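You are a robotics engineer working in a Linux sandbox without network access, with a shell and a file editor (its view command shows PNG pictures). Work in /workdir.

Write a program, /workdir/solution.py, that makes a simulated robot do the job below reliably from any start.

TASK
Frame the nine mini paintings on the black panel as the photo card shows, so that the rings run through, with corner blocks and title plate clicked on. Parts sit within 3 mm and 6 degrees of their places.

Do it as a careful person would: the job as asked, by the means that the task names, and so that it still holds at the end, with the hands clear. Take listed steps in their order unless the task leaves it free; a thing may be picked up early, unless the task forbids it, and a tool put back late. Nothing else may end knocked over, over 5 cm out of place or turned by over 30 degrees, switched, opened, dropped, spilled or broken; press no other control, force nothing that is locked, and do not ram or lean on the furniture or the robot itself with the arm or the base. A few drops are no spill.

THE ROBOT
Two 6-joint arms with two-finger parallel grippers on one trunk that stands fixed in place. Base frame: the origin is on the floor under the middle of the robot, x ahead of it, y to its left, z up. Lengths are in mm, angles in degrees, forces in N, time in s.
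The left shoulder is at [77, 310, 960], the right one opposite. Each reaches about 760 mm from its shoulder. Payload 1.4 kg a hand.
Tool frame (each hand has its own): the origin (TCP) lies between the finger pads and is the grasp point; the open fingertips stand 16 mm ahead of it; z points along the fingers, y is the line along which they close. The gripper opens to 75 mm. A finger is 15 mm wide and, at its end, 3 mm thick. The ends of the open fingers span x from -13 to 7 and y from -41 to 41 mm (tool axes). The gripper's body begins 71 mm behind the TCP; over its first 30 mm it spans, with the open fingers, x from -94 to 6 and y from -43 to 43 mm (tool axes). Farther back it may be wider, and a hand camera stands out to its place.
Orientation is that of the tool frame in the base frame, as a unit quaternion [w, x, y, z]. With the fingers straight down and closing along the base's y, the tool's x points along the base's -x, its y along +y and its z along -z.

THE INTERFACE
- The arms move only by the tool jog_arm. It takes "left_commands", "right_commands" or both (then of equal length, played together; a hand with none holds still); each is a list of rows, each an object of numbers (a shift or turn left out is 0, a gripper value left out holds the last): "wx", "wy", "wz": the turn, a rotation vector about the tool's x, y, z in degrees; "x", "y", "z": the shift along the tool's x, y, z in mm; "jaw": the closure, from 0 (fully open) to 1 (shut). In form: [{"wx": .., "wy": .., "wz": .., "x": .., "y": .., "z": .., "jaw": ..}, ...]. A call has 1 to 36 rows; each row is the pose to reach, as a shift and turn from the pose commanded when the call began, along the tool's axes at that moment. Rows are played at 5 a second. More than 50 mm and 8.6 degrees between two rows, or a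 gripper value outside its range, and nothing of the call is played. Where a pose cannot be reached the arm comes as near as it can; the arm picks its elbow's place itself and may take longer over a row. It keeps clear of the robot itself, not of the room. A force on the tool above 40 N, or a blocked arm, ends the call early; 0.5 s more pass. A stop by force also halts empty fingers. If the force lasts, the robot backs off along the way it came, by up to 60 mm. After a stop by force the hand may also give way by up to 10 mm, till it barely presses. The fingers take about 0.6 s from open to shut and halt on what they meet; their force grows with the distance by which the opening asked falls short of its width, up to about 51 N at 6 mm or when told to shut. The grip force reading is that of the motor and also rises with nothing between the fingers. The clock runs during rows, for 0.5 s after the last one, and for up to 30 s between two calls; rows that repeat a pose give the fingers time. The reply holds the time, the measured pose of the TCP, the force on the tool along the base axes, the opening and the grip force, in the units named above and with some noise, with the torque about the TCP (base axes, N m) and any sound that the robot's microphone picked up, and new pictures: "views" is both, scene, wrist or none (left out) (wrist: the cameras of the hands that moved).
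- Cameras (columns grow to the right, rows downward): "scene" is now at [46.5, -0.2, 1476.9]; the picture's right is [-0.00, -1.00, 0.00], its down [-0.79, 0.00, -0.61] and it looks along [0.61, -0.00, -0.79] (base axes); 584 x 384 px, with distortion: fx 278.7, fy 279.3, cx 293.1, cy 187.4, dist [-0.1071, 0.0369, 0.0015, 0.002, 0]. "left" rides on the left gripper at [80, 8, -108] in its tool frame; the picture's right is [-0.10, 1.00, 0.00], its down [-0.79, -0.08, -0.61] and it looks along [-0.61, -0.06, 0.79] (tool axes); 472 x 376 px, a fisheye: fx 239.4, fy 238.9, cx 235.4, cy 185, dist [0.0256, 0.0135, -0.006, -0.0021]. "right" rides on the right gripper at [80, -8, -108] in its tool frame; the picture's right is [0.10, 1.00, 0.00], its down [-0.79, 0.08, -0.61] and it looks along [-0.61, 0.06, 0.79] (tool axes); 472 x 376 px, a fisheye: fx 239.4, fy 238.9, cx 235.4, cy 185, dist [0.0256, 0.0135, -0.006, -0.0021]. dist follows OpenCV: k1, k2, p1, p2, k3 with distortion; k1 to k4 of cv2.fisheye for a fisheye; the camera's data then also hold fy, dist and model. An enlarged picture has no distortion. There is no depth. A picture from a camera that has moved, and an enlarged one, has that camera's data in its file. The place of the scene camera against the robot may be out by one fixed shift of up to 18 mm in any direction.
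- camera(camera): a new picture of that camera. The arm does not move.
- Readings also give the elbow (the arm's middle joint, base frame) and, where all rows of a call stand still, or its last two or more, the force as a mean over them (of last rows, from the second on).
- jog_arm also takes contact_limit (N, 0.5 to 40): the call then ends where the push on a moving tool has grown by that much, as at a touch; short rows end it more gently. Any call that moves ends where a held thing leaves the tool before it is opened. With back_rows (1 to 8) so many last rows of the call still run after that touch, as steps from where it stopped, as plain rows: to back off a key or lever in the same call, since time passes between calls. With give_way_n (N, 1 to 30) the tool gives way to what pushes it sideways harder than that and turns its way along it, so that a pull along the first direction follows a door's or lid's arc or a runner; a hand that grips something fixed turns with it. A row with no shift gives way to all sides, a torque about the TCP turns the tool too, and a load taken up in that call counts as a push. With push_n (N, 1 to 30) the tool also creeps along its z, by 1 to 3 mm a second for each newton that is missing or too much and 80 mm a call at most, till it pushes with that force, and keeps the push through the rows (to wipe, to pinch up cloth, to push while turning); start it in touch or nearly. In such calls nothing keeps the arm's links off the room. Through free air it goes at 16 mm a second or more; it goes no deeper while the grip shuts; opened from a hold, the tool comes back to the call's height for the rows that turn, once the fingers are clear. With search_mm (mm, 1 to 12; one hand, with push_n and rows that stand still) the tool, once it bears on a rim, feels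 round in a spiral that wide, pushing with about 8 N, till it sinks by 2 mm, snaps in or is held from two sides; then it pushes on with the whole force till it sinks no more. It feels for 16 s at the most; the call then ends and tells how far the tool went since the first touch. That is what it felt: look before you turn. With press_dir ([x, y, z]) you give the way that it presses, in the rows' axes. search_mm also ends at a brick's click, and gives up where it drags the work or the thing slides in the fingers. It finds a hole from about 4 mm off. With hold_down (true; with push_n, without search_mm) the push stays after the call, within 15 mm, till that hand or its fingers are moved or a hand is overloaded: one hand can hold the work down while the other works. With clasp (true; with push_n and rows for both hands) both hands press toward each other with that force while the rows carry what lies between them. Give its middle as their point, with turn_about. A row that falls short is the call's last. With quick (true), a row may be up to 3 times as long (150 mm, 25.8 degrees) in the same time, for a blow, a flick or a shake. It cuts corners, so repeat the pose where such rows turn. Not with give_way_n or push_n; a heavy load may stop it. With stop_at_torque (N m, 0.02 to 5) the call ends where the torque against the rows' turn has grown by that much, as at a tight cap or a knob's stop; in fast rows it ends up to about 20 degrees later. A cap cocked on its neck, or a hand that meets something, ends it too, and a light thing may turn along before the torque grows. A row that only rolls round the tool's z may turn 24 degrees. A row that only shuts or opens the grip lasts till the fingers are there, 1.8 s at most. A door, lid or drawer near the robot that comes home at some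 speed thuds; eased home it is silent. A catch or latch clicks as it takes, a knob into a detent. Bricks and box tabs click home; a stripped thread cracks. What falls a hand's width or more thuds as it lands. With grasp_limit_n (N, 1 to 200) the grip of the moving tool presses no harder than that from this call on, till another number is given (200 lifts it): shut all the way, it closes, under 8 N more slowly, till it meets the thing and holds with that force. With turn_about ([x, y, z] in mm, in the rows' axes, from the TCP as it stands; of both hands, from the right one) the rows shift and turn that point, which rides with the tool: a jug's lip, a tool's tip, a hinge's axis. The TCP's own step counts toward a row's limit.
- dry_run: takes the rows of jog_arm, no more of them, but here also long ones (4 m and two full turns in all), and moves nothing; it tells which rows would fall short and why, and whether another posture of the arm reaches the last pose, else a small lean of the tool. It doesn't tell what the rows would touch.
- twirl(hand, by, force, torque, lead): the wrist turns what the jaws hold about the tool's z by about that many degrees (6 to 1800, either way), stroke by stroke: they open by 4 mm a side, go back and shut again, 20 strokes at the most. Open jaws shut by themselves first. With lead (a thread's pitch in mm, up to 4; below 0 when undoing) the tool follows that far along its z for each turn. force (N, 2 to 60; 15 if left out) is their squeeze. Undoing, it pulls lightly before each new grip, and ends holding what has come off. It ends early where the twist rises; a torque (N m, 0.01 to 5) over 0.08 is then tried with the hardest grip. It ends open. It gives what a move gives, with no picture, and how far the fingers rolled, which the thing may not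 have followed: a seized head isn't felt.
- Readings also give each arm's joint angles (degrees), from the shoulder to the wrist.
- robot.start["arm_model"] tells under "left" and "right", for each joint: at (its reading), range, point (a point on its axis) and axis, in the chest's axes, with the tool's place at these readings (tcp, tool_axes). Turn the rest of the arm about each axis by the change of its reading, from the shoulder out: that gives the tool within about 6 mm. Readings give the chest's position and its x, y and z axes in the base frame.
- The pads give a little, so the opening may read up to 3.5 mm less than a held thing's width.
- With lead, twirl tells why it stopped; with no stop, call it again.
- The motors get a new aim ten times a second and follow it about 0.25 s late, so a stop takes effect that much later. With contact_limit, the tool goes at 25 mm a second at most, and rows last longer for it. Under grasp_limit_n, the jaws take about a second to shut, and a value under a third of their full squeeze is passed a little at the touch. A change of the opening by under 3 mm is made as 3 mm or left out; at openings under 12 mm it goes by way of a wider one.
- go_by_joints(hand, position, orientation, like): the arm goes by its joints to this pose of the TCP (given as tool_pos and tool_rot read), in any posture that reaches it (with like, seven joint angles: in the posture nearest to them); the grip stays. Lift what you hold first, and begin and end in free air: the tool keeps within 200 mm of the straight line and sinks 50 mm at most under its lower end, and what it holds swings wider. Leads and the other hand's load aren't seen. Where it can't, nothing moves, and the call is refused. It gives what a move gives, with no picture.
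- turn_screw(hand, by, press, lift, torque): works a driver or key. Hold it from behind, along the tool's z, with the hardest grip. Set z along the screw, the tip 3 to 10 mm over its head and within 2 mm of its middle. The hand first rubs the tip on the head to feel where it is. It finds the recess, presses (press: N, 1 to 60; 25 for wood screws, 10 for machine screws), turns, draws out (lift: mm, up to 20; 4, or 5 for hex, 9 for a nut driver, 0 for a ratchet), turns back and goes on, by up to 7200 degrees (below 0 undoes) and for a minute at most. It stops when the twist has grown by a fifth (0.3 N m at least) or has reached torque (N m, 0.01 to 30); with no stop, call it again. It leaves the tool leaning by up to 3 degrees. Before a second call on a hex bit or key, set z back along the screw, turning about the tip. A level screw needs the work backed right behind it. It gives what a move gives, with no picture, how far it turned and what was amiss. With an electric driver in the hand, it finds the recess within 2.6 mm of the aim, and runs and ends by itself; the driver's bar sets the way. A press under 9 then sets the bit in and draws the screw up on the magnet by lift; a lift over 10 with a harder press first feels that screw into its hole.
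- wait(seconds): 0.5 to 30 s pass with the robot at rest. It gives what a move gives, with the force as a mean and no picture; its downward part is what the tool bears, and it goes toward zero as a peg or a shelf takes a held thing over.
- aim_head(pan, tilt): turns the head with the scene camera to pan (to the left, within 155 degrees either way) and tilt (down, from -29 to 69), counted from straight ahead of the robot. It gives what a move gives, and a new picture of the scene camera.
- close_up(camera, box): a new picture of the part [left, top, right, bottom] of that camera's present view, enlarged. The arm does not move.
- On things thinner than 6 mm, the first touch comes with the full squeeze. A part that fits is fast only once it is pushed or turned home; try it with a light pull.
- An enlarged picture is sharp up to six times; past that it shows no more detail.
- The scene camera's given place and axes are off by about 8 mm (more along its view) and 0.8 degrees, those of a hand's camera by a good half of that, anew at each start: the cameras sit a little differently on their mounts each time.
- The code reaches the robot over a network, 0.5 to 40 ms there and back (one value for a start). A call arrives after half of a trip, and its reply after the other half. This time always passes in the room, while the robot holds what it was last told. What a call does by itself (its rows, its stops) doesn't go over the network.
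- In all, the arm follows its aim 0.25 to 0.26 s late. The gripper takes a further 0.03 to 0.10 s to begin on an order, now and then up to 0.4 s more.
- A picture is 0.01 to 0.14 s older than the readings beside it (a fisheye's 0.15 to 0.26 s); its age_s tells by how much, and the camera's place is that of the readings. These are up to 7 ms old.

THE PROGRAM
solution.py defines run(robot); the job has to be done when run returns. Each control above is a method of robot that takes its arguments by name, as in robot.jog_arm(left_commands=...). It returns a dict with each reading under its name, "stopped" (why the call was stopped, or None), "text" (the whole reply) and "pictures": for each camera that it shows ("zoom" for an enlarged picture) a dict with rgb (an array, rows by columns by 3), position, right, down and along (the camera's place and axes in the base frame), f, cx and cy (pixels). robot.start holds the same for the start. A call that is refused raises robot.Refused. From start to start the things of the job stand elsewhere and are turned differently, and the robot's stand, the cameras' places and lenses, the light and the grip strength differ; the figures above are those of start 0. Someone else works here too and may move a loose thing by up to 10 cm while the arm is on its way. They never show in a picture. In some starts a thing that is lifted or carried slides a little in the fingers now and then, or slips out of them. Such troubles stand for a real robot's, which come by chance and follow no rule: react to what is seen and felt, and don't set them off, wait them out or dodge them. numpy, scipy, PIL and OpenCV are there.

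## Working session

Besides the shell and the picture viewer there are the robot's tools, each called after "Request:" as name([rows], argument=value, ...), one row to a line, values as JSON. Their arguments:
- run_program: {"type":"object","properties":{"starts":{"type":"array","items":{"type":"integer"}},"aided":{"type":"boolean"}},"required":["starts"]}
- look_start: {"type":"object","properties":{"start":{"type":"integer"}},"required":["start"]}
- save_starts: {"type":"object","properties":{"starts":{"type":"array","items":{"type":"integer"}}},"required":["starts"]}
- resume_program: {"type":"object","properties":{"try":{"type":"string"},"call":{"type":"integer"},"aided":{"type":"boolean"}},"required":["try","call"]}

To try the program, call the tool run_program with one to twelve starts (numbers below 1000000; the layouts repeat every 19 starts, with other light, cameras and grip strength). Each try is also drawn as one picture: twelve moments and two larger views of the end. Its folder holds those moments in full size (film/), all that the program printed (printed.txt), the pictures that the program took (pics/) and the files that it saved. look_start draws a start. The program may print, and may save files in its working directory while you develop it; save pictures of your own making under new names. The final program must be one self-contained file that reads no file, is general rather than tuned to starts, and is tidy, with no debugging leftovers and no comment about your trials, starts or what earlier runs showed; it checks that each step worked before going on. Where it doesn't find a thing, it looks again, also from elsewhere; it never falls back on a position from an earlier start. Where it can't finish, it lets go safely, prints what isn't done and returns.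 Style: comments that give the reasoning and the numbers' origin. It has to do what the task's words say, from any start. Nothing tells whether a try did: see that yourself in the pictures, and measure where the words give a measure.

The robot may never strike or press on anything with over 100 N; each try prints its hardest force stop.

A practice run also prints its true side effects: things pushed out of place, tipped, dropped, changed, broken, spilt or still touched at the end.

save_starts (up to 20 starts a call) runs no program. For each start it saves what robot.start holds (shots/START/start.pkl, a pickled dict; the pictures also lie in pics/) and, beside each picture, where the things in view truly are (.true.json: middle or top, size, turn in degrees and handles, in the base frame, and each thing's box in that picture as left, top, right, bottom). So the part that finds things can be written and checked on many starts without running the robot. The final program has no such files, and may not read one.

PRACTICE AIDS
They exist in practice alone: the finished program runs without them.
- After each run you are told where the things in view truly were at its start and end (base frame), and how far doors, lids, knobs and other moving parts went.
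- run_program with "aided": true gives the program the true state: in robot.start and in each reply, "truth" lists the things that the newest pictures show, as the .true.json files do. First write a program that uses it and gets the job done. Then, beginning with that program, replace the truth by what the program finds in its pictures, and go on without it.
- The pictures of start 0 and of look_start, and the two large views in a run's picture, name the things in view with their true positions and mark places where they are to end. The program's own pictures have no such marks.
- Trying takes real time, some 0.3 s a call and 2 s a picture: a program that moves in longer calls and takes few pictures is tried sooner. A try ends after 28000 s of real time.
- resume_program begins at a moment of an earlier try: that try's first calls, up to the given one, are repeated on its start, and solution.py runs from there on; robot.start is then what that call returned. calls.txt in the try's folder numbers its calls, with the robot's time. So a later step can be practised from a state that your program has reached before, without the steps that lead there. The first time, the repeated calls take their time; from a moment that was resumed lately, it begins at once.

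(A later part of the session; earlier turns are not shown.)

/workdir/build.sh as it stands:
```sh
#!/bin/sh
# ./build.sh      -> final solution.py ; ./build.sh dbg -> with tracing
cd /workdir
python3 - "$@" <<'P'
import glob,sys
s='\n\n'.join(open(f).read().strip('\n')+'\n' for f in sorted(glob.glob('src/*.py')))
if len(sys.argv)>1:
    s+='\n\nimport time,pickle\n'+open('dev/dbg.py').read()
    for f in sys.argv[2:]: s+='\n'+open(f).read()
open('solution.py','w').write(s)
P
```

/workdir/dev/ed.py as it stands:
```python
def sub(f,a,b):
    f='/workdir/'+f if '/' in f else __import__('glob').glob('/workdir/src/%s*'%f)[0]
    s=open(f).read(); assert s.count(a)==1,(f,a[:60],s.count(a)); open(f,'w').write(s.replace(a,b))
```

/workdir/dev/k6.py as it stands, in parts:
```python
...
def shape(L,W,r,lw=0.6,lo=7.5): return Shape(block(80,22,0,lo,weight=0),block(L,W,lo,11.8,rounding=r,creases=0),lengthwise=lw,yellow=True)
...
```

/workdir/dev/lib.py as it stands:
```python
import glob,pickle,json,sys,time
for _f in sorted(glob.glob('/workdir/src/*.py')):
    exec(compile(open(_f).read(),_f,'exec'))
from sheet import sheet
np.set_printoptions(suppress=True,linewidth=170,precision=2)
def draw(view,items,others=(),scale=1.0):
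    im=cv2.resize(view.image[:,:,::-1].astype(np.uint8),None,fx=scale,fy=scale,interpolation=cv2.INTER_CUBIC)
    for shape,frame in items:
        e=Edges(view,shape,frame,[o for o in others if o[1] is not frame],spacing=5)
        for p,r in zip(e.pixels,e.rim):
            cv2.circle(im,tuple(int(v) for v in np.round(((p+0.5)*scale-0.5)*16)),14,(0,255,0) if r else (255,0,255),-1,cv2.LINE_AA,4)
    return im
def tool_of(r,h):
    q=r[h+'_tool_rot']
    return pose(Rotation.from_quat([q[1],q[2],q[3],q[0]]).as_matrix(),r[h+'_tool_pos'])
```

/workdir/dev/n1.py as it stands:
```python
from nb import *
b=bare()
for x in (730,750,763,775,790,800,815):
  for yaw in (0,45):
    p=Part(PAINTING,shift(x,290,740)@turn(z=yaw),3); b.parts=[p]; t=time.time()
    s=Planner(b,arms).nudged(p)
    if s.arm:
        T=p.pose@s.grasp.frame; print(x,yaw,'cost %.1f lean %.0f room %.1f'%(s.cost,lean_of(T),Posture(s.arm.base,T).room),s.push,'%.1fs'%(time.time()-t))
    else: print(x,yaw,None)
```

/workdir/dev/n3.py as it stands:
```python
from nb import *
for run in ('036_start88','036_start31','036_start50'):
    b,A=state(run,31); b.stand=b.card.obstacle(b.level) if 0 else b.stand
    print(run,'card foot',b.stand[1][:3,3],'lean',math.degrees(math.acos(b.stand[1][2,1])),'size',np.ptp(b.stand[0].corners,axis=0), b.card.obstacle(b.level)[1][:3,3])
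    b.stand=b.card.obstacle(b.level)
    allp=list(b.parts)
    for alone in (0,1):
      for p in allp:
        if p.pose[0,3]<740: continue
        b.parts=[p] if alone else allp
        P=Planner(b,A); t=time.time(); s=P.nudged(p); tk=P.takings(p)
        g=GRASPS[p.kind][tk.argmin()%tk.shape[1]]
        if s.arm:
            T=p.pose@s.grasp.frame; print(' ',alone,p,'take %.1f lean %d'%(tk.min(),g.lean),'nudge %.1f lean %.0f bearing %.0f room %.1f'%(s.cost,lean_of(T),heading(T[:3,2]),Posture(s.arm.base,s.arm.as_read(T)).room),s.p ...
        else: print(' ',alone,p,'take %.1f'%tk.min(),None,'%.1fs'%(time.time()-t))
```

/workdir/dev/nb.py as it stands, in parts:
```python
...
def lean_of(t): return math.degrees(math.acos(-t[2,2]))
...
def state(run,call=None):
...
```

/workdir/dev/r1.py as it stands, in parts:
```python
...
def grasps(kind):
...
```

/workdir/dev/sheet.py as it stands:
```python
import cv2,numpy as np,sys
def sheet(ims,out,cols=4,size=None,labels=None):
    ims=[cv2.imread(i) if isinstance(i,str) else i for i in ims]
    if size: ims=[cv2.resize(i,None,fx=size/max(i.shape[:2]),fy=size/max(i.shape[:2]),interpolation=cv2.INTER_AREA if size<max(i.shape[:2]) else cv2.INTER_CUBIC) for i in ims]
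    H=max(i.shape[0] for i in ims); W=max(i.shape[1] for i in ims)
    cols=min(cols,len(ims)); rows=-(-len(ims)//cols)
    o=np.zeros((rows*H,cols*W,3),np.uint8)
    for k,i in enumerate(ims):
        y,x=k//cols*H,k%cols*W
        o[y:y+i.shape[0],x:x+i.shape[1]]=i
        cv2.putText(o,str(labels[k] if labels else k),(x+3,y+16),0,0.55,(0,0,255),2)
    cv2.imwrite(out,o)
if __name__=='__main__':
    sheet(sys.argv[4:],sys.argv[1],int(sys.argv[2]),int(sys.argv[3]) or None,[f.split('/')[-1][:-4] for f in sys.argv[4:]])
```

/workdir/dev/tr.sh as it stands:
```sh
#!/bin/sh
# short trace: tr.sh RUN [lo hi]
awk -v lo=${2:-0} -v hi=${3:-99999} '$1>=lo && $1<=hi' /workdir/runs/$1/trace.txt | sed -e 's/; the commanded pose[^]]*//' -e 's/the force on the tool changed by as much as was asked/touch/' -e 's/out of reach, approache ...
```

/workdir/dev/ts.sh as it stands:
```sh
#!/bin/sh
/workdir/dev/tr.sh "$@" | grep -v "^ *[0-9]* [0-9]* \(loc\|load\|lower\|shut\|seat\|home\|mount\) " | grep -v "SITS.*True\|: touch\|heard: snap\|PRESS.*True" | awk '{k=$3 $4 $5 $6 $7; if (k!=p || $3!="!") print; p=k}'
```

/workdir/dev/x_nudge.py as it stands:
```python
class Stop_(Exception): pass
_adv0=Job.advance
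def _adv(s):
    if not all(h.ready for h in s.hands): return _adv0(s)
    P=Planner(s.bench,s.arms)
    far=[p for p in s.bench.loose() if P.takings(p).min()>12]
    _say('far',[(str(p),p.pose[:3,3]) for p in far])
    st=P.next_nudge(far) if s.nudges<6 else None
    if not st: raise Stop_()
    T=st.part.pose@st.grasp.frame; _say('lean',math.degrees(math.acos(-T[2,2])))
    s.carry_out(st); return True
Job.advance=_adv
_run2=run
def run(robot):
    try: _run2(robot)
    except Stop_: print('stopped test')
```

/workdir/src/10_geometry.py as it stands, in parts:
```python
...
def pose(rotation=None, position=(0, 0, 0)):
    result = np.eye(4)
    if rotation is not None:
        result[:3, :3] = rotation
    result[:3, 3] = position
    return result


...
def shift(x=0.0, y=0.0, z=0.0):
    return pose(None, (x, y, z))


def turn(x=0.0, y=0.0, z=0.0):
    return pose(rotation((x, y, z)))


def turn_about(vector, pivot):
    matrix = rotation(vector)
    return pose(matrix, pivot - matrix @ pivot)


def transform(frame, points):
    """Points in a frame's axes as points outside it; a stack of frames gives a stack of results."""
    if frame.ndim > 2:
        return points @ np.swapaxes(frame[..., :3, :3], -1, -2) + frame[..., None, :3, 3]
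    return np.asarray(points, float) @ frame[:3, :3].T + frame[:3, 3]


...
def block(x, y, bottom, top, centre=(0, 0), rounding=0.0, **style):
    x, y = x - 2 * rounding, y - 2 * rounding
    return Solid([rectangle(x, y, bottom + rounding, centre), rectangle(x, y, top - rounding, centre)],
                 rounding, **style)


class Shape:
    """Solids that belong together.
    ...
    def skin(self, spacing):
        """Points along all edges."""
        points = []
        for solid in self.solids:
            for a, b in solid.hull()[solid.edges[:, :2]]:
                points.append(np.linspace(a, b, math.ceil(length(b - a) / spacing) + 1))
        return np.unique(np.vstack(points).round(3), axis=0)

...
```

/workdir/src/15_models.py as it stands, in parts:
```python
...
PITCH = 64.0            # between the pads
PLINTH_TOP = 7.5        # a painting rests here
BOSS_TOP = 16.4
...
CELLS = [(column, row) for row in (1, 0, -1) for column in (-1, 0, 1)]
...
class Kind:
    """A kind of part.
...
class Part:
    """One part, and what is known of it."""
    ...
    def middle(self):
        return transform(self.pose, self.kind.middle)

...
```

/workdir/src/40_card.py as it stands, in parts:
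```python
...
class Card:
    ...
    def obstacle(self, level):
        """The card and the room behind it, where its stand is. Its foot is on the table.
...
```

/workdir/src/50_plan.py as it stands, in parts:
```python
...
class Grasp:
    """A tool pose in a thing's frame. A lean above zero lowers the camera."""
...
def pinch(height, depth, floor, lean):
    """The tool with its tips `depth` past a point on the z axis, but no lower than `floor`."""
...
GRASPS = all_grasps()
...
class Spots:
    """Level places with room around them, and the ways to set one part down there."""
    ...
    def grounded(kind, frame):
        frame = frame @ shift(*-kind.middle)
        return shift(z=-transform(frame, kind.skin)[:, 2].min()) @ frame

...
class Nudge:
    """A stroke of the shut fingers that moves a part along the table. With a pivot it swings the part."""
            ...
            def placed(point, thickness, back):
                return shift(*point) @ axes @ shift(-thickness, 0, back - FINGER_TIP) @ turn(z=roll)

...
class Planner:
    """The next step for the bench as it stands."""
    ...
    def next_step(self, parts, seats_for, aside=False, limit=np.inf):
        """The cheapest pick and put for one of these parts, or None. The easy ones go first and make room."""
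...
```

```bash
cd /workdir/dev && python3 - <<'P'
from ed import sub
sub('40','''        cuts = (-4, 20, 40, 60, 80, 110, 150, size + 4)
        return Shape(*(block(size + 8, high - low, -40, 4, (0, (low + high) / 2)) for low, high in zip(cuts, cuts[1:]))), frame
''','''        cuts = (-4, 20, 40, 60, 80, 110, 150, size + 4)
        strips = [block(size + 12, high - low, -40, 6, (0, (low + high) / 2)) for low, high in zip(cuts, cuts[1:])]
        return Shape(*strips), frame
''')
sub('50','''            if lean >= 40:
                hooks.append(placed(under[(under @ (axes @ turn(y=-9))[:3, 0]).argmin()], 4.2, 8))
''','''            if lean >= 40:
                edge = under[(under @ (axes @ turn(y=-9))[:3, 0]).argmin()]
                hooks.append(placed(edge, 4.2, 8))
                short_hooks.append(placed(edge, 3.4, 3))
''')
sub('50',"hooks, pokes = [], []","hooks, short_hooks, pokes = [], [], []")
sub('50','''            yield Nudge(hooks, -ahead, Nudge.PRESS, pivot, 0)
''','''            yield Nudge(hooks, -ahead, Nudge.PRESS, pivot, 0)
            yield Nudge(short_hooks, -ahead, Nudge.PRESS, pivot, 3)
''')
sub('50',"range(-120, 121, 15) for nudge","range(-120, 121, 6) for nudge")
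P
python3 n3.py; python3 n1.py
```

```text
036_start88 card foot [718.16  59.09 739.07] lean 29.86519191962818 size [310.77 310.77  44.  ] [718.16  59.09 739.07]
  0 painting 4 take inf lean -40 nudge 8.6 lean 60 bearing -30 room 8.6 (array([-51.96,  30.  ,  -0.  ]), 10.0) 0.5s
  0 corner block take inf lean -170 nudge 14.4 lean 65 bearing -0 room 4.6 (array([-60.,  -0.,  -0.]), 10.0) 0.4s
  1 painting 4 take inf lean -40 nudge 8.1 lean 60 bearing -30 room 8.6 (array([-77.94,  45.  ,  -0.  ]), 10.0) 0.6s
  1 corner block take inf lean -170 nudge 9.4 lean 65 bearing 30 room 8.2 (array([-77.94, -45.  ,  -0.  ]), 10.0) 0.6s
036_start31 card foot [695.1   71.96 746.63] lean 29.62108802237961 size [310.52 310.52  44.  ] [695.1   71.96 746.63]
  0 painting 4 take inf lean -40 nudge 7.9 lean 60 bearing -30 room 9.9 (array([-51.96,  30.  ,  -0.  ]), 10.0) 0.6s
  0 corner block take inf lean -170 nudge 12.3 lean 65 bearing 12 room 4.7 (array([-68.47, -14.55,  -0.  ]), 10.0) 0.5s
  1 painting 4 take inf lean -40 nudge 7.6 lean 60 bearing -30 room 9.9 (array([-95.26,  55.  ,  -0.  ]), 10.0) 0.7s
  1 corner block take inf lean -170 nudge 8.7 lean 65 bearing 24 room 10.2 (array([-91.35, -40.67,  -0.  ]), 10.0) 0.7s
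036_start50 card foot [706.31  64.22 741.78] lean 30.676977879039494 size [310.86 310.86  44.  ] [706.31  64.22 741.78]
  0 painting 4 take inf lean -40 nudge 7.7 lean 60 bearing -30 room 8.6 (array([-51.96,  30.  ,  -0.  ]), 10.0) 0.6s
  0 corner block take inf lean -170 nudge 15.0 lean 65 bearing 0 room 3.8 (array([-60.,  -0.,  -0.]), 10.0) 0.4s
  1 painting 4 take inf lean -40 nudge 7.5 lean 60 bearing -30 room 8.6 (array([-95.26,  55.  ,  -0.  ]), 10.0) 0.6s
  1 corner block take inf lean -170 nudge 9.5 lean 65 bearing 30 room 7.3 (array([-95.26, -55.  ,  -0.  ]), 10.0) 0.6s
730 0 cost 5.0 lean 50 room 14.2 (array([-49.73,   5.23,  -0.  ]), 10.0) 1.1s
730 45 cost 5.5 lean 50 room 13.9 (array([-114.13,  -37.08,   -0.  ]), 10.0) 1.1s
750 0 cost 6.2 lean 55 room 11.5 (array([-95.11, -30.9 ,  -0.  ]), 10.0) 0.9s
750 45 cost 6.9 lean 55 room 10.5 (array([-100.49,   44.74,   -0.  ]), 10.0) 0.9s
763 0 cost 7.3 lean 60 room 9.6 (array([-107.6 ,  -22.87,   -0.  ]), 10.0) 0.9s
763 45 cost 8.3 lean 65 room 11.2 (array([-114.13,  -37.08,   -0.  ]), 10.0) 1.0s
775 0 cost 8.9 lean 65 room 7.1 (array([-97.81, -20.79,  -0.  ]), 10.0) 0.9s
775 45 cost 10.1 lean 65 room 6.1 (array([-109.63,   48.81,   -0.  ]), 10.0) 0.8s
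790 0 None
790 45 None
800 0 None
800 45 None
815 0 None
815 45 None
```

```bash
cd /workdir && ./build.sh dbg dev/x_nudge.py
```

```text
(no output)
```

Request:
run_program(starts=[88,31,50,12])

```text
start 88: the program ran to its end; ended at 117 s after 83 calls; force stops 0; side effects: none; picture: runs/038_start88/film.png
truly, at the start (base frame, mm): backing panel middle [508.0, 44.0, 754.0], turned -84.0 degrees; mini painting middle [548.0, 535.0, 748.0], turned 82.0 degrees; mini painting middle [464.0, 246.0, 757.0], turned 13.0 degrees; mini painting middle [658.0, 441.0, 754.0], turned 31.0 degrees; mini painting middle [763.0, 280.0, 748.0], turned 155.0 degrees; mini painting middle [372.0, 495.0, 754.0], turned 30.0 degrees; mini painting middle [488.0, 420.0, 757.0], turned 101.0 degrees; mini painting middle [584.0, 306.0, 757.0], turned 120.0 degrees; mini painting middle [333.0, 344.0, 757.0], turned 119.0 degrees; mini painting middle [499.0, 335.0, 757.0], turned -115.0 degrees; frame rail middle [533.0, -160.0, 762.0], turned 0.0 degrees; frame rail middle [533.0, -210.0, 762.0], turned 0.0 degrees; frame rail middle [533.0, -260.0, 762.0], turned 0.0 degrees; frame rail middle [533.0, -310.0, 762.0], turned 0.0 degrees; corner block middle [318.0, -357.0, 757.0], turned -79.0 degrees; corner block middle [454.0, -472.0, 757.0], turned -57.0 degrees
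truly, at the end (base frame, mm): backing panel middle [508.0, 44.0, 754.0], turned -84.0 degrees; mini painting middle [548.0, 535.0, 748.0], turned 82.0 degrees; mini painting middle [464.0, 246.0, 757.0], turned 13.0 degrees; mini painting middle [658.0, 441.0, 754.0], turned 31.0 degrees; mini painting middle [716.0, 302.0, 748.0], turned 160.0 degrees; mini painting middle [372.0, 495.0, 754.0], turned 30.0 degrees; mini painting middle [488.0, 420.0, 757.0], turned 101.0 degrees; mini painting middle [584.0, 306.0, 757.0], turned 120.0 degrees; mini painting middle [333.0, 344.0, 757.0], turned 119.0 degrees; mini painting middle [499.0, 335.0, 757.0], turned -115.0 degrees; frame rail middle [533.0, -160.0, 762.0], turned 0.0 degrees; frame rail middle [533.0, -210.0, 762.0], turned 0.0 degrees; frame rail middle [533.0, -260.0, 762.0], turned 0.0 degrees; frame rail middle [533.0, -310.0, 762.0], turned 0.0 degrees; corner block middle [318.0, -357.0, 757.0], turned -79.0 degrees; corner block middle [454.0, -472.0, 757.0], turned -57.0 degrees
stopped test

start 31: the program ran to its end; ended at 95 s after 66 calls; force stops 0; side effects: none; picture: runs/038_start31/film.png
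truly, at the start (base frame, mm): backing panel middle [508.0, 44.0, 754.0], turned -84.0 degrees; mini painting middle [548.0, 535.0, 748.0], turned 82.0 degrees; mini painting middle [464.0, 246.0, 757.0], turned 13.0 degrees; mini painting middle [658.0, 441.0, 754.0], turned 31.0 degrees; mini painting middle [763.0, 280.0, 748.0], turned 155.0 degrees; mini painting middle [372.0, 495.0, 754.0], turned 30.0 degrees; mini painting middle [488.0, 420.0, 757.0], turned 101.0 degrees; mini painting middle [584.0, 306.0, 757.0], turned 120.0 degrees; mini painting middle [333.0, 344.0, 757.0], turned 119.0 degrees; mini painting middle [499.0, 335.0, 757.0], turned -115.0 degrees; frame rail middle [533.0, -160.0, 762.0], turned 0.0 degrees; frame rail middle [533.0, -210.0, 762.0], turned 0.0 degrees; frame rail middle [533.0, -260.0, 762.0], turned 0.0 degrees; frame rail middle [533.0, -310.0, 762.0], turned 0.0 degrees; corner block middle [318.0, -357.0, 757.0], turned -79.0 degrees; corner block middle [454.0, -472.0, 757.0], turned -57.0 degrees
truly, at the end (base frame, mm): backing panel middle [508.0, 44.0, 754.0], turned -84.0 degrees; mini painting middle [548.0, 535.0, 748.0], turned 82.0 degrees; mini painting middle [464.0, 246.0, 757.0], turned 13.0 degrees; mini painting middle [658.0, 441.0, 754.0], turned 31.0 degrees; mini painting middle [715.0, 302.0, 748.0], turned 159.0 degrees; mini painting middle [372.0, 495.0, 754.0], turned 30.0 degrees; mini painting middle [488.0, 420.0, 757.0], turned 101.0 degrees; mini painting middle [584.0, 306.0, 757.0], turned 120.0 degrees; mini painting middle [333.0, 344.0, 757.0], turned 119.0 degrees; mini painting middle [499.0, 335.0, 757.0], turned -115.0 degrees; frame rail middle [533.0, -160.0, 762.0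], turned 0.0 degrees; frame rail middle [533.0, -210.0, 762.0], turned 0.0 degrees; frame rail middle [533.0, -260.0, 762.0], turned 0.0 degrees; frame rail middle [533.0, -310.0, 762.0], turned 0.0 degrees; corner block middle [318.0, -357.0, 757.0], turned -79.0 degrees; corner block middle [454.0, -472.0, 757.0], turned -57.0 degrees
stopped test

start 50: the program ran to its end; ended at 121 s after 82 calls; force stops 0; side effects: none; picture: runs/038_start50/film.png
truly, at the start (base frame, mm): backing panel middle [508.0, 44.0, 754.0], turned -84.0 degrees; mini painting middle [548.0, 535.0, 748.0], turned 82.0 degrees; mini painting middle [464.0, 246.0, 757.0], turned 13.0 degrees; mini painting middle [658.0, 441.0, 754.0], turned 31.0 degrees; mini painting middle [763.0, 280.0, 748.0], turned 155.0 degrees; mini painting middle [372.0, 495.0, 754.0], turned 30.0 degrees; mini painting middle [488.0, 420.0, 757.0], turned 101.0 degrees; mini painting middle [584.0, 306.0, 757.0], turned 120.0 degrees; mini painting middle [333.0, 344.0, 757.0], turned 119.0 degrees; mini painting middle [499.0, 335.0, 757.0], turned -115.0 degrees; frame rail middle [533.0, -160.0, 762.0], turned 0.0 degrees; frame rail middle [533.0, -210.0, 762.0], turned 0.0 degrees; frame rail middle [533.0, -260.0, 762.0], turned 0.0 degrees; frame rail middle [533.0, -310.0, 762.0], turned 0.0 degrees; corner block middle [318.0, -357.0, 757.0], turned -79.0 degrees; corner block middle [454.0, -472.0, 757.0], turned -57.0 degrees
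truly, at the end (base frame, mm): backing panel middle [508.0, 44.0, 754.0], turned -84.0 degrees; mini painting middle [548.0, 535.0, 748.0], turned 82.0 degrees; mini painting middle [464.0, 246.0, 757.0], turned 13.0 degrees; mini painting middle [658.0, 441.0, 754.0], turned 31.0 degrees; mini painting middle [716.0, 302.0, 748.0], turned 159.0 degrees; mini painting middle [372.0, 495.0, 754.0], turned 30.0 degrees; mini painting middle [488.0, 420.0, 757.0], turned 101.0 degrees; mini painting middle [584.0, 306.0, 757.0], turned 120.0 degrees; mini painting middle [333.0, 344.0, 757.0], turned 119.0 degrees; mini painting middle [499.0, 335.0, 757.0], turned -115.0 degrees; frame rail middle [533.0, -160.0, 762.0], turned 0.0 degrees; frame rail middle [533.0, -210.0, 762.0], turned 0.0 degrees; frame rail middle [533.0, -260.0, 762.0], turned 0.0 degrees; frame rail middle [533.0, -310.0, 762.0], turned 0.0 degrees; corner block middle [318.0, -357.0, 757.0], turned -79.0 degrees; corner block middle [454.0, -472.0, 757.0], turned -57.0 degrees
stopped test

start 12: the program ran to its end; ended at 97 s after 73 calls; force stops 0; side effects: none; picture: runs/038_start12/film.png
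truly, at the start (base frame, mm): backing panel middle [508.0, 44.0, 754.0], turned -84.0 degrees; mini painting middle [548.0, 535.0, 748.0], turned 82.0 degrees; mini painting middle [464.0, 246.0, 757.0], turned 13.0 degrees; mini painting middle [658.0, 441.0, 754.0], turned 31.0 degrees; mini painting middle [763.0, 280.0, 748.0], turned 155.0 degrees; mini painting middle [372.0, 495.0, 754.0], turned 30.0 degrees; mini painting middle [488.0, 420.0, 757.0], turned 101.0 degrees; mini painting middle [584.0, 306.0, 757.0], turned 120.0 degrees; mini painting middle [333.0, 344.0, 757.0], turned 119.0 degrees; mini painting middle [499.0, 335.0, 757.0], turned -115.0 degrees; frame rail middle [533.0, -160.0, 762.0], turned 0.0 degrees; frame rail middle [533.0, -210.0, 762.0], turned 0.0 degrees; frame rail middle [533.0, -260.0, 762.0], turned 0.0 degrees; frame rail middle [533.0, -310.0, 762.0], turned 0.0 degrees; corner block middle [318.0, -357.0, 757.0], turned -79.0 degrees; corner block middle [454.0, -472.0, 757.0], turned -57.0 degrees
truly, at the end (base frame, mm): backing panel middle [508.0, 44.0, 754.0], turned -84.0 degrees; mini painting middle [548.0, 535.0, 748.0], turned 82.0 degrees; mini painting middle [464.0, 246.0, 757.0], turned 13.0 degrees; mini painting middle [658.0, 441.0, 754.0], turned 31.0 degrees; mini painting middle [715.0, 303.0, 748.0], turned 160.0 degrees; mini painting middle [372.0, 495.0, 754.0], turned 30.0 degrees; mini painting middle [488.0, 420.0, 757.0], turned 101.0 degrees; mini painting middle [584.0, 306.0, 757.0], turned 120.0 degrees; mini painting middle [333.0, 344.0, 757.0], turned 119.0 degrees; mini painting middle [499.0, 335.0, 757.0], turned -115.0 degrees; frame rail middle [533.0, -160.0, 762.0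], turned 0.0 degrees; frame rail middle [533.0, -210.0, 762.0], turned 0.0 degrees; frame rail middle [533.0, -260.0, 762.0], turned 0.0 degrees; frame rail middle [533.0, -310.0, 762.0], turned 0.0 degrees; corner block middle [318.0, -357.0, 757.0], turned -79.0 degrees; corner block middle [454.0, -472.0, 757.0], turned -57.0 degrees
stopped test
```

```bash
cd /workdir && for s in 88 31 50 12; do echo == $s; dev/ts.sh 037_start$s; done
```

```text
== 88
== 31
== 50
== 12awk: fatal: cannot open file `/workdir/runs/037_start88/trace.txt' for reading: No such file or directory
awk: fatal: cannot open file `/workdir/runs/037_start31/trace.txt' for reading: No such file or directory
awk: fatal: cannot open file `/workdir/runs/037_start50/trace.txt' for reading: No such file or directory
awk: fatal: cannot open file `/workdir/runs/037_start12/trace.txt' for reading: No such file or directory
```

```bash
cd /workdir && for s in 88 31 50 12; do echo == $s; dev/ts.sh 038_start$s | grep -v "^ *11 "; done; cd dev; python3 sheet.py ../view/n.jpg 1 1400 $(ls ../runs/038_start88/ov/*survey.jpg | tail -1)  $(ls ../runs/038_start50/ov/*survey.jpg | tail -1)
```

```text
== 88
 30 43 far [('painting 4', array([783.4, 275.3, 739.2])), ('corner block', array([ 784. , -165.8, 739.2]))]
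 30 43 lean 60.00000000000002
 30 43 STEP painting 4 [783.4 275.3 739.2] left cost 8.5 lean 0 seat None (array([-52., 30., -0.]), 10.0)
 51 73 survey 18 new ['painting 4'] panel [543. 42.1 750.8] -84.0 edge [318. 44.1 739.2]
 51 73 far [('corner block', array([ 784.1, -165.8, 739.2]))]
 51 73 lean 65.00000000000001
 51 73 STEP corner block [ 784.1 -165.8 739.2] right cost 14.4 lean 0 seat None (array([-60., -0., -0.]), 10.0)
 67 97 survey 18 new [] panel [543. 42.2 750.8] -84.0 edge [318. 44.1 739.2]
 67 97 far [('corner block', array([ 730.5, -163.4, 739.3]))]
 67 97 lean 49.999999999999986
 67 97 STEP corner block [ 730.5 -163.4 739.3] right cost 5.8 lean 0 seat None (array([-39.8, -4.2, -0. ]), 10.0)
 83 117 survey 18 new ['corner block'] panel [543. 42.2 750.8] -84.0 edge [318. 44.1 739.2]
 83 117 far []
 83 117 Traceback (most recent call last):
 83 117 END
== 31
 30 42 far [('painting 4', array([759.3, 288.7, 746.7])), ('corner block', array([ 761.5, -152. , 746.7]))]
 30 42 lean 60.00000000000001
 30 42 STEP painting 4 [759.3 288.7 746.7] left cost 7.9 lean 0 seat None (array([-52., 30., -0.]), 10.0)
 47 71 survey 18 new ['painting 4'] panel [520.2 55.1 758.3] -83.9 edge [295.2 57. 746.7]
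 47 71 far [('corner block', array([ 761.5, -152. , 746.7]))]
 47 71 lean 65.0
 47 71 STEP corner block [ 761.5 -152. 746.7] right cost 12.7 lean 0 seat None (array([-60., -0., -0.]), 10.0)
 66 95 survey 18 new [] panel [520.2 55.1 758.3] -83.9 edge [295.2 57. 746.7]
 66 95 far []
 66 95 Traceback (most recent call last):
 66 95 END
== 50
 30 43 far [('painting 4', array([767.3, 282.3, 741.9])), ('corner block', array([ 776.6, -158.4, 741.8]))]
 30 43 lean 60.00000000000002
 30 43 STEP painting 4 [767.3 282.3 741.9] left cost 7.7 lean 0 seat None (array([-52., 30., -0.]), 10.0)
 50 73 survey 18 new ['painting 4'] panel [531.7 44.6 753.5] -82.9 edge [306.8 42.5 741.9]
 50 73 far [('corner block', array([ 776.5, -158.3, 741.8]))]
 50 73 lean 65.0
 50 73 STEP corner block [ 776.5 -158.3 741.8] right cost 15.0 lean 0 seat None (array([-60., -0., -0.]), 10.0)
 66 97 survey 18 new [] panel [531.8 44.5 753.5] -82.9 edge [306.8 42.5 741.9]
 66 97 far [('corner block', array([ 724.4, -161.3, 742. ]))]
 66 97 lean 45.0
 66 97 STEP corner block [ 724.4 -161.3 742. ] right cost 5.1 lean 0 seat None (array([-43.3, -25. , -0. ]), 10.0)
 82 121 survey 18 new ['corner block'] panel [531.8 44.5 753.5] -82.9 edge [306.8 42.5 741.9]
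 82 121 far []
 82 121 Traceback (most recent call last):
 82 121 END
== 12
 30 41 far [('painting 4', array([763. , 281.9, 745.7])), ('corner block', array([ 769.1, -158.7, 745.7]))]
 30 41 lean 60.00000000000002
 30 41 STEP painting 4 [763. 281.9 745.7] left cost 7.5 lean 0 seat None (array([-52., 30., -0.]), 10.0)
 51 72 survey 18 new ['painting 4'] panel [525.8 46. 757.3] -83.3 edge [300.8 44. 745.7]
 51 72 far [('corner block', array([ 769.1, -158.7, 745.7]))]
 51 72 lean 65.00000000000001
 51 72 STEP corner block [ 769.1 -158.7 745.7] right cost 14.3 lean 0 seat None (array([-60., -0., -0.]), 10.0)
 73 97 survey 18 new [] panel [525.7 46. 757.3] -83.3 edge [300.8 44. 745.7]
 73 97 far []
 73 97 Traceback (most recent call last):
 73 97 END
```

View /workdir/view/n.jpg

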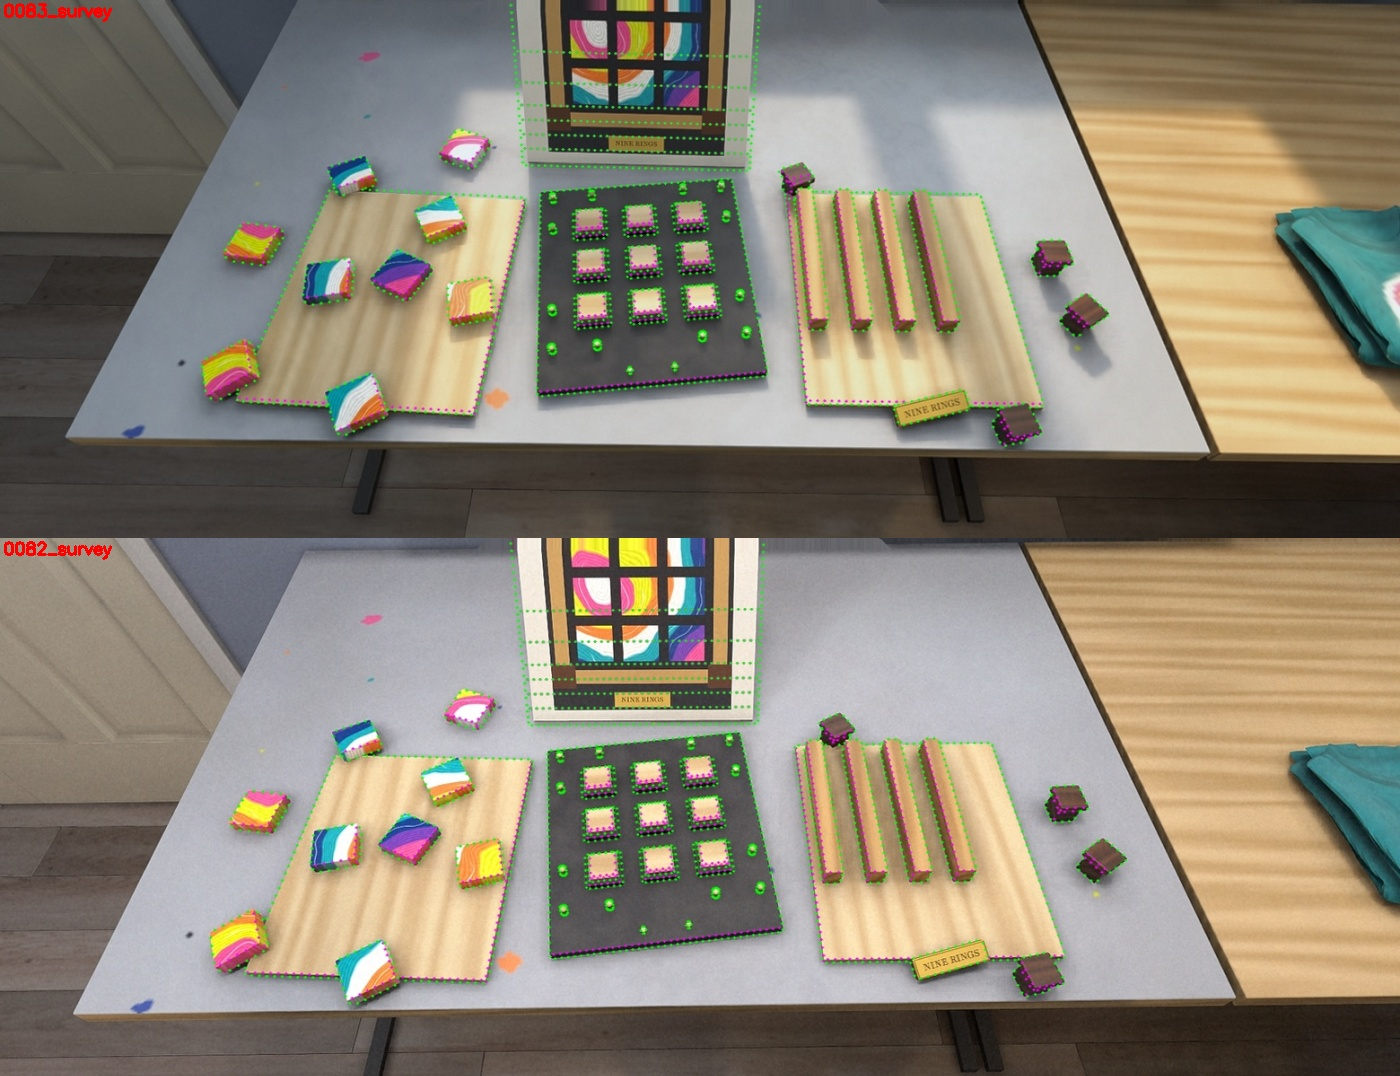

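```bash
cd /workdir && dev/ts.sh 034_start79 | grep -v "holes\|identify" | tail -42 | cut -c1-150; ls runs/034_start79/ov | tail -30
```

```text
 676 815 survey 17 new [] panel [515.2 -84.6 764.9] -90.5 edge [262.7 -83.4 753.3]
 681 825 survey 17 new [] panel [515.2 -84.6 764.9] -90.5 edge [262.7 -83.4 753.3]
 686 831 survey 17 new [] panel [515.2 -84.6 764.9] -90.5 edge [262.7 -83.4 753.3]
 691 836 survey 17 new [] panel [515.2 -84.6 764.9] -90.5 edge [262.7 -83.4 753.3]
 696 841 survey 17 new [] panel [515.2 -84.6 764.9] -90.5 edge [262.7 -83.4 753.3]
 702 851 survey 17 new [] panel [515.2 -84.6 764.9] -90.5 edge [262.7 -83.4 753.3]
 707 856 survey 17 new [] panel [515.2 -84.6 764.9] -90.5 edge [262.7 -83.4 753.3]
 712 862 survey 17 new [] panel [515.2 -84.6 764.9] -90.5 edge [262.7 -83.4 753.3]
 717 871 survey 17 new [] panel [515.2 -84.6 764.9] -90.5 edge [262.7 -83.4 753.3]
 724 880 survey 17 new [] panel [515.1 -84.6 764.9] -90.5 edge [262.7 -83.4 753.3]
 730 880 survey 17 new [] panel [515.1 -84.6 764.9] -90.5 edge [262.7 -83.4 753.3]
 735 895 survey 17 new [] panel [515.1 -84.6 764.9] -90.5 edge [262.7 -83.4 753.3]
 740 900 survey 17 new [] panel [515.1 -84.6 764.9] -90.5 edge [262.7 -83.4 753.3]
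 745 905 survey 17 new [] panel [515.1 -84.6 764.9] -90.5 edge [262.7 -83.4 753.3]
 750 910 survey 17 new [] panel [515.1 -84.6 764.9] -90.5 edge [262.7 -83.4 753.3]
 756 919 survey 17 new [] panel [515.1 -84.6 764.9] -90.5 edge [262.7 -83.4 753.3]
 761 925 survey 17 new [] panel [515.1 -84.6 764.9] -90.5 edge [262.7 -83.4 753.3]
 766 930 survey 17 new [] panel [515.1 -84.6 764.9] -90.5 edge [262.7 -83.4 753.3]
 771 938 survey 17 new [] panel [515.1 -84.6 764.9] -90.5 edge [262.7 -83.4 753.3]
 778 946 survey 17 new [] panel [515.2 -84.6 764.9] -90.5 edge [262.7 -83.4 753.3]
 784 946 survey 17 new [] panel [515.1 -84.5 764.9] -90.5 edge [262.7 -83.4 753.3]
 789 962 survey 17 new [] panel [515.1 -84.5 764.9] -90.5 edge [262.7 -83.4 753.3]
 794 968 survey 17 new [] panel [515.1 -84.5 764.9] -90.5 edge [262.7 -83.4 753.3]
 799 972 survey 17 new [] panel [515.1 -84.5 764.9] -90.5 edge [262.7 -83.4 753.3]
 804 977 survey 17 new [] panel [515.1 -84.5 764.9] -90.5 edge [262.7 -83.4 753.3]
 810 987 survey 17 new [] panel [515.1 -84.5 764.9] -90.5 edge [262.7 -83.4 753.3]
 815 992 survey 17 new [] panel [515.1 -84.5 764.9] -90.5 edge [262.7 -83.4 753.3]
 820 997 survey 17 new [] panel [515.1 -84.5 764.9] -90.5 edge [262.7 -83.4 753.3]
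 825 1005 survey 17 new [] panel [515.1 -84.5 764.9] -90.5 edge [262.7 -83.4 753.3]
 832 1012 survey 17 new [] panel [515.2 -84.6 764.9] -90.5 edge [262.7 -83.4 753.3]
 838 1012 survey 17 new [] panel [515.1 -84.6 764.9] -90.5 edge [262.7 -83.4 753.3]
 843 1026 survey 17 new [] panel [515.1 -84.6 764.9] -90.5 edge [262.7 -83.4 753.3]
 848 1032 survey 17 new [] panel [515.1 -84.6 764.9] -90.5 edge [262.7 -83.4 753.3]
 853 1037 survey 17 new [] panel [515.1 -84.6 764.9] -90.5 edge [262.7 -83.4 753.3]
 858 1041 survey 17 new [] panel [515.1 -84.6 764.9] -90.5 edge [262.7 -83.4 753.3]
 864 1051 survey 17 new [] panel [515.1 -84.6 764.9] -90.5 edge [262.7 -83.4 753.3]
 869 1056 survey 17 new [] panel [515.1 -84.6 764.9] -90.5 edge [262.7 -83.4 753.3]
 874 1061 survey 17 new [] panel [515.1 -84.6 764.9] -90.5 edge [262.7 -83.4 753.3]
 879 1068 survey 17 new [] panel [515.1 -84.6 764.9] -90.5 edge [262.7 -83.4 753.3]
 886 1076 survey 17 new [] panel [515.2 -84.6 764.9] -90.5 edge [262.7 -83.4 753.3]
 892 1076 survey 17 new [] panel [515.1 -84.6 764.9] -90.5 edge [262.7 -83.4 753.3]
 892 1076 END
0802_panel.jpg
0804_survey.jpg
0808_panel.jpg
0810_survey.jpg
0813_panel.jpg
0815_survey.jpg
0818_panel.jpg
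0820_survey.jpg
0823_panel.jpg
0825_survey.jpg
0832_survey.jpg
0838_survey.jpg
0841_panel.jpg
0843_survey.jpg
0846_panel.jpg
0848_survey.jpg
0851_panel.jpg
0853_survey.jpg
0856_panel.jpg
0858_survey.jpg
0862_panel.jpg
0864_survey.jpg
0867_panel.jpg
0869_survey.jpg
0872_panel.jpg
0874_survey.jpg
0877_panel.jpg
0879_survey.jpg
0886_survey.jpg
0892_survey.jpg
```

```bash
cd /workdir/dev && python3 sheet.py ../view/n.jpg 3 520 ../runs/034_start79/ov/08{43,48,53,58,64,92}_survey.jpg
```

```text
(no output)
```

View /workdir/view/n.jpg

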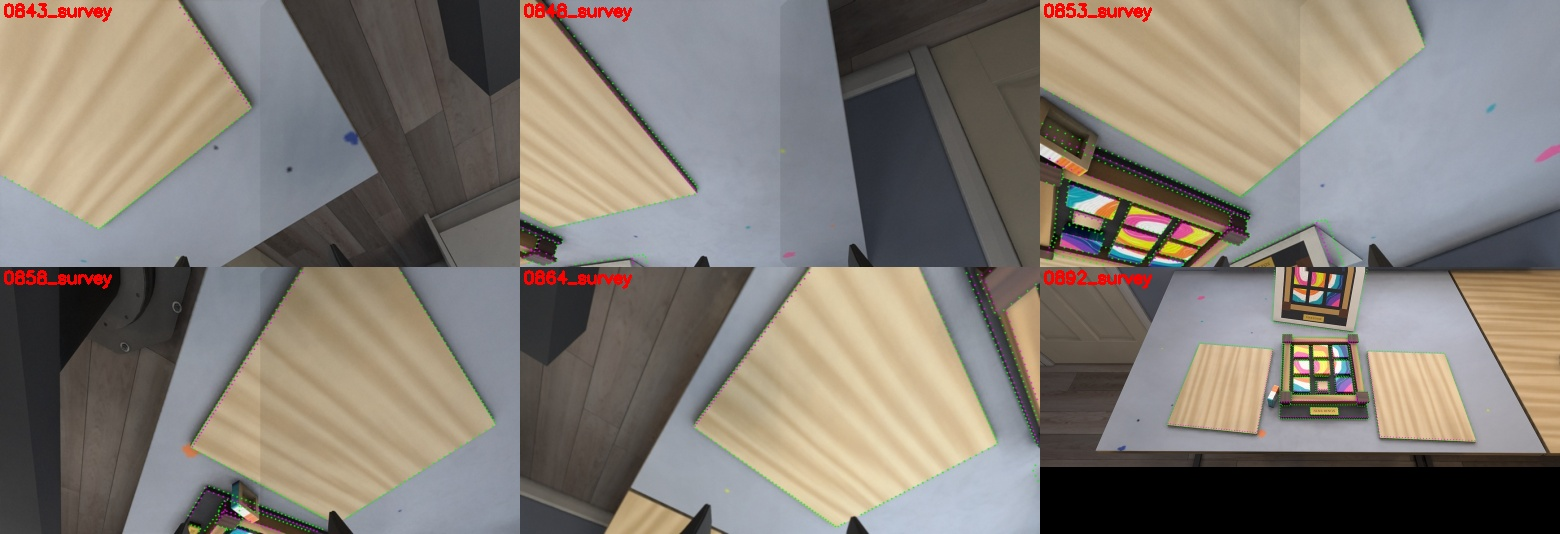

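```bash
cd /workdir/dev && python3 - <<'P'
import cv2,numpy as np
a=cv2.imread('../runs/034_start79/ov/0853_survey.jpg'); b=cv2.imread('../runs/034_start79/ov/0858_survey.jpg'); c=cv2.imread('../runs/034_start79/ov/0892_survey.jpg')
print(a.shape,b.shape,c.shape)
def cr(im,x,y,s):
    k=im.shape[1]/520; x,y,s=int(x*k),int(y*k),int(s*k); return cv2.resize(im[max(y-s,0):y+s,max(x-s,0):x+s],(480,480),interpolation=cv2.INTER_CUBIC)
cv2.imwrite('../view/n.jpg',np.hstack([cr(a,45,145,45),cr(b,245,232,35),cr(c,234,128,25)]))
P
```

```text
(473, 921, 3) (473, 921, 3) (600, 1560, 3)
```

View /workdir/view/n.jpg

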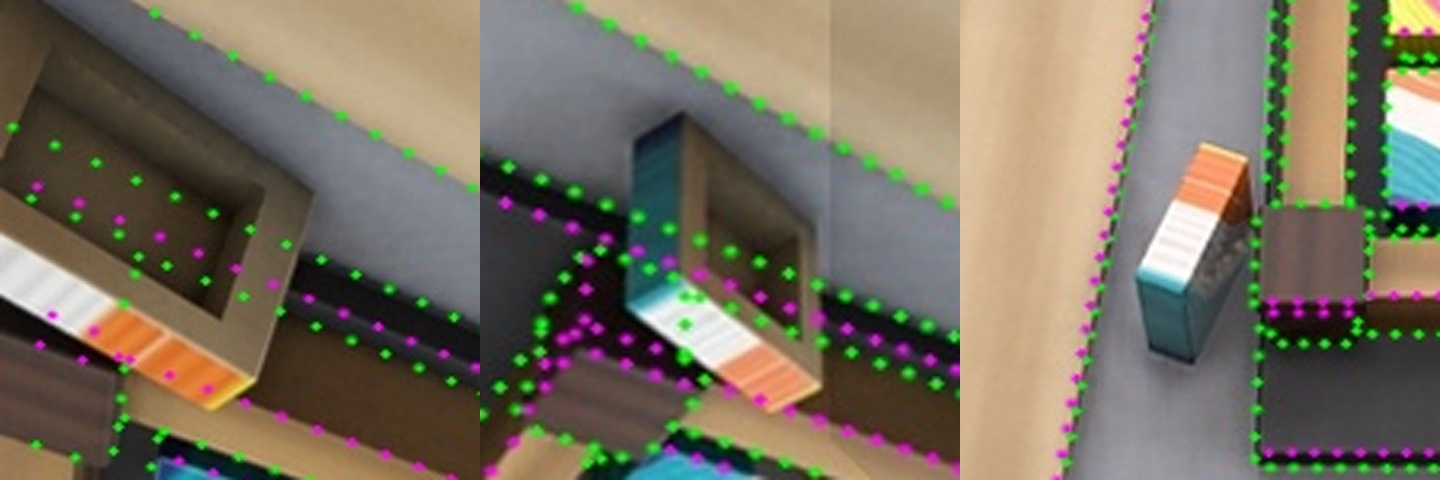

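```bash
cd /workdir/dev && cp -r ../src src_bak_038 && python3 - <<'P'
from ed import sub
sub('15','''PAINTING = Kind('painting', Shape(block(50, 50, 0, 16, rounding=1.5, creases=0.4)),
                [shift(PITCH * column, PITCH * row, PLINTH_TOP) for column, row in CELLS],
                same=360, entry=BOSS_TOP - PLINTH_TOP, squeeze=25)
''','''# A painting falls on its back from a lean of under atan(50 / 16) = 72 degrees.
PAINTING = Kind('painting', Shape(block(50, 50, 0, 16, rounding=1.5, creases=0.4)),
                [shift(PITCH * column, PITCH * row, PLINTH_TOP) for column, row in CELLS],
                same=360, entry=BOSS_TOP - PLINTH_TOP, squeeze=25, drops=[(30, 0), (55, 0), (90, 90), (180, 180)])
''')
sub('15','''    def middle(self):
        return transform(self.pose, self.kind.middle)
''','''    def middle(self):
        return transform(self.pose, self.kind.middle)

    def is_upright(self):
        return self.pose[2, 2] > 0.85
''')
sub('50','''            grasps[PAINTING].append(Grasp(frame, 50, lean, cost, offset == 0))
''','''            grasps[PAINTING].append(Grasp(frame, 50, lean, cost, offset == 0))
            if floor == 4:  # for one that lies face down
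                grasps[PAINTING].append(Grasp(PAINTING.flip @ frame, 50, lean, cost, False))
''')
sub('50','''    for lean, yaw in itertools.product(range(-175, 181, 5), (0, 90, 180, 270)):
''','''    for lean, yaw in itertools.product(range(-50, 51, 10), (0, 180)):  # for a painting on its edge
        edge = shift(z=8) @ turn(x=-90) @ turn(z=yaw)
        grasps[PAINTING] += [Grasp(edge @ turn(z=90) @ pinch(height, 5, -20, lean), 50, lean, 0, False) for height in (0, 17)]
        grasps[PAINTING].append(Grasp(edge @ pinch(19, 4, 0, lean), 16, lean, 1.5, False))
    for lean, yaw in itertools.product(range(-175, 181, 5), (0, 90, 180, 270)):
''')
sub('15','''        self.skin = shape.skin(4.0)
''','''        self.flip = turn_about((0, 180, 0), self.middle)
        self.skin = shape.skin(4.0)
''')
sub('50','''        for (held, rest), yaw in itertools.product(kind.drops, range(0, 360, 30)):
''','''        for (held, rest), yaw in itertools.product(kind.drops[:1] if part.is_upright() else kind.drops, range(0, 360, 30)):
''')
P
cat > n4.py <<'P'
from nb import *
b,A=state('036_start31',31); b.stand=b.card.obstacle(b.level)
b.parts=[]
print(len(GRASPS[PAINTING]))
for tilt in (90,180,60,120):
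  for yaw in (0,45,90,180,270):
    for xy in ((450,330),(600,420)):
        f=shift(*xy,b.level+9)@Spots.grounded(PAINTING,turn(z=yaw)@turn(x=tilt)); p=Part(PAINTING,f,4); b.parts=[p]; t=time.time(); out=[]
        for k in range(5):
            s=Planner(b,A).next_step([p],b.open_seats)
            if s is None: out.append(None); break
            T=p.pose@s.grasp.frame
            if s.seat is not None: out.append('seat %.1f'%s.cost); break
            out.append('%.1f w%d lean %.0f>%.0f held %.0f'%(s.cost,s.grasp.width,lean_of(T),lean_of(s.goal@s.grasp.frame),math.degrees(math.acos(s.goal[2,2])))); p.pose=s.rest
        print(tilt,yaw,xy,out,'%.0fs'%(time.time()-t),flush=True)
P
timeout 550 python3 n4.py
```

```text
466
90 0 (450, 330) ['11.2 w50 lean 45>45 held 0', 'seat 2.7'] 3s
90 0 (600, 420) ['15.3 w16 lean 20>40 held 55', 'seat 2.7'] 3s
90 45 (450, 330) ['11.4 w50 lean 20>15 held 55', 'seat 2.7'] 3s
90 45 (600, 420) ['15.4 w16 lean 30>45 held 55', 'seat 2.7'] 3s
90 90 (450, 330) ['11.5 w50 lean 10>25 held 55', 'seat 2.7'] 4s
90 90 (600, 420) ['14.9 w50 lean 20>55 held 55', 'seat 2.7'] 3s
90 180 (450, 330) ['11.2 w50 lean 45>45 held 0', 'seat 2.7'] 3s
90 180 (600, 420) ['15.3 w16 lean 20>40 held 55', 'seat 2.7'] 3s
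90 270 (450, 330) ['11.3 w50 lean 50>40 held 0', 'seat 2.7'] 3s
90 270 (600, 420) ['11.3 w50 lean 50>40 held 0', 'seat 2.7'] 3s
180 0 (450, 330) ['19.8 w50 lean 40>50 held 90', '11.2 w50 lean 45>45 held 0', 'seat 2.7'] 6s
180 0 (600, 420) ['24.7 w50 lean 20>20 held 180', '19.7 w50 lean 45>45 held 90', '11.2 w50 lean 45>45 held 0', 'seat 2.7'] 10s
180 45 (450, 330) ['23.7 w50 lean 0>0 held 180', '19.7 w50 lean 45>45 held 90', '11.2 w50 lean 45>45 held 0', 'seat 2.7'] 9s
180 45 (600, 420) ['25.1 w50 lean 25>25 held 180', '19.7 w50 lean 45>45 held 90', '11.2 w50 lean 45>45 held 0', 'seat 2.7'] 10s
180 90 (450, 330) ['23.7 w50 lean 0>0 held 180', '19.7 w50 lean 45>45 held 90', '11.2 w50 lean 45>45 held 0', 'seat 2.7'] 9s
180 90 (600, 420) ['24.7 w50 lean 20>20 held 180', '19.7 w50 lean 45>45 held 90', '11.2 w50 lean 45>45 held 0', 'seat 2.7'] 9s
180 180 (450, 330) ['20.0 w50 lean 35>55 held 90', '11.3 w50 lean 40>50 held 0', 'seat 2.7'] 7s
180 180 (600, 420) ['24.7 w50 lean 20>20 held 180', '19.7 w50 lean 45>45 held 90', '11.2 w50 lean 45>45 held 0', 'seat 2.7'] 10s
180 270 (450, 330) ['19.7 w50 lean 45>45 held 90', '11.2 w50 lean 45>45 held 0', 'seat 2.7'] 6s
180 270 (600, 420) ['19.7 w50 lean 45>45 held 90', '11.2 w50 lean 45>45 held 0', 'seat 2.7'] 7s
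60 0 (450, 330) ['8.7 w50 lean 30>30 held 0', 'seat 2.7'] 3s
60 0 (600, 420) ['16.3 w16 lean 41>45 held 55', 'seat 2.7'] 3s
60 45 (450, 330) ['9.1 w50 lean 20>40 held 0', 'seat 2.7'] 10s
60 45 (600, 420) ['13.2 w50 lean 30>35 held 55', 'seat 2.7'] 4s
60 90 (450, 330) ['9.6 w50 lean 10>50 held 0', 'seat 2.7'] 3s
60 90 (600, 420) ['11.9 w50 lean 20>25 held 55', 'seat 2.7'] 4s
60 180 (450, 330) ['8.7 w50 lean 30>30 held 0', 'seat 2.7'] 3s
60 180 (600, 420) ['15.3 w16 lean 36>40 held 55', 'seat 2.7'] 3s
60 270 (450, 330) ['8.7 w50 lean 30>30 held 0', 'seat 2.7'] 3s
60 270 (600, 420) ['8.7 w50 lean 30>30 held 0', 'seat 2.7'] 3s
120 0 (450, 330) ['13.1 w50 lean 30>35 held 55', 'seat 2.7'] 3s
120 0 (600, 420) ['15.3 w16 lean 36>40 held 55', 'seat 2.7'] 3s
120 45 (450, 330) ['13.5 w50 lean 20>45 held 55', 'seat 2.7'] 3s
120 45 (600, 420) ['19.5 w16 lean 56>58 held 55', 'seat 2.7'] 4s
120 90 (450, 330) ['14.2 w50 lean 10>55 held 55', 'seat 2.7'] 3s
120 90 (600, 420) ['18.7 w50 lean 20>50 held 90', '11.2 w50 lean 45>45 held 0', 'seat 2.7'] 6s
120 180 (450, 330) ['13.1 w50 lean 30>35 held 55', 'seat 2.7'] 3s
120 180 (600, 420) ['16.3 w16 lean 41>45 held 55', 'seat 2.7'] 3s
120 270 (450, 330) ['13.1 w50 lean 30>35 held 55', 'seat 2.7'] 3s
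120 270 (600, 420) ['13.1 w50 lean 30>35 held 55', 'seat 2.7'] 3s
```

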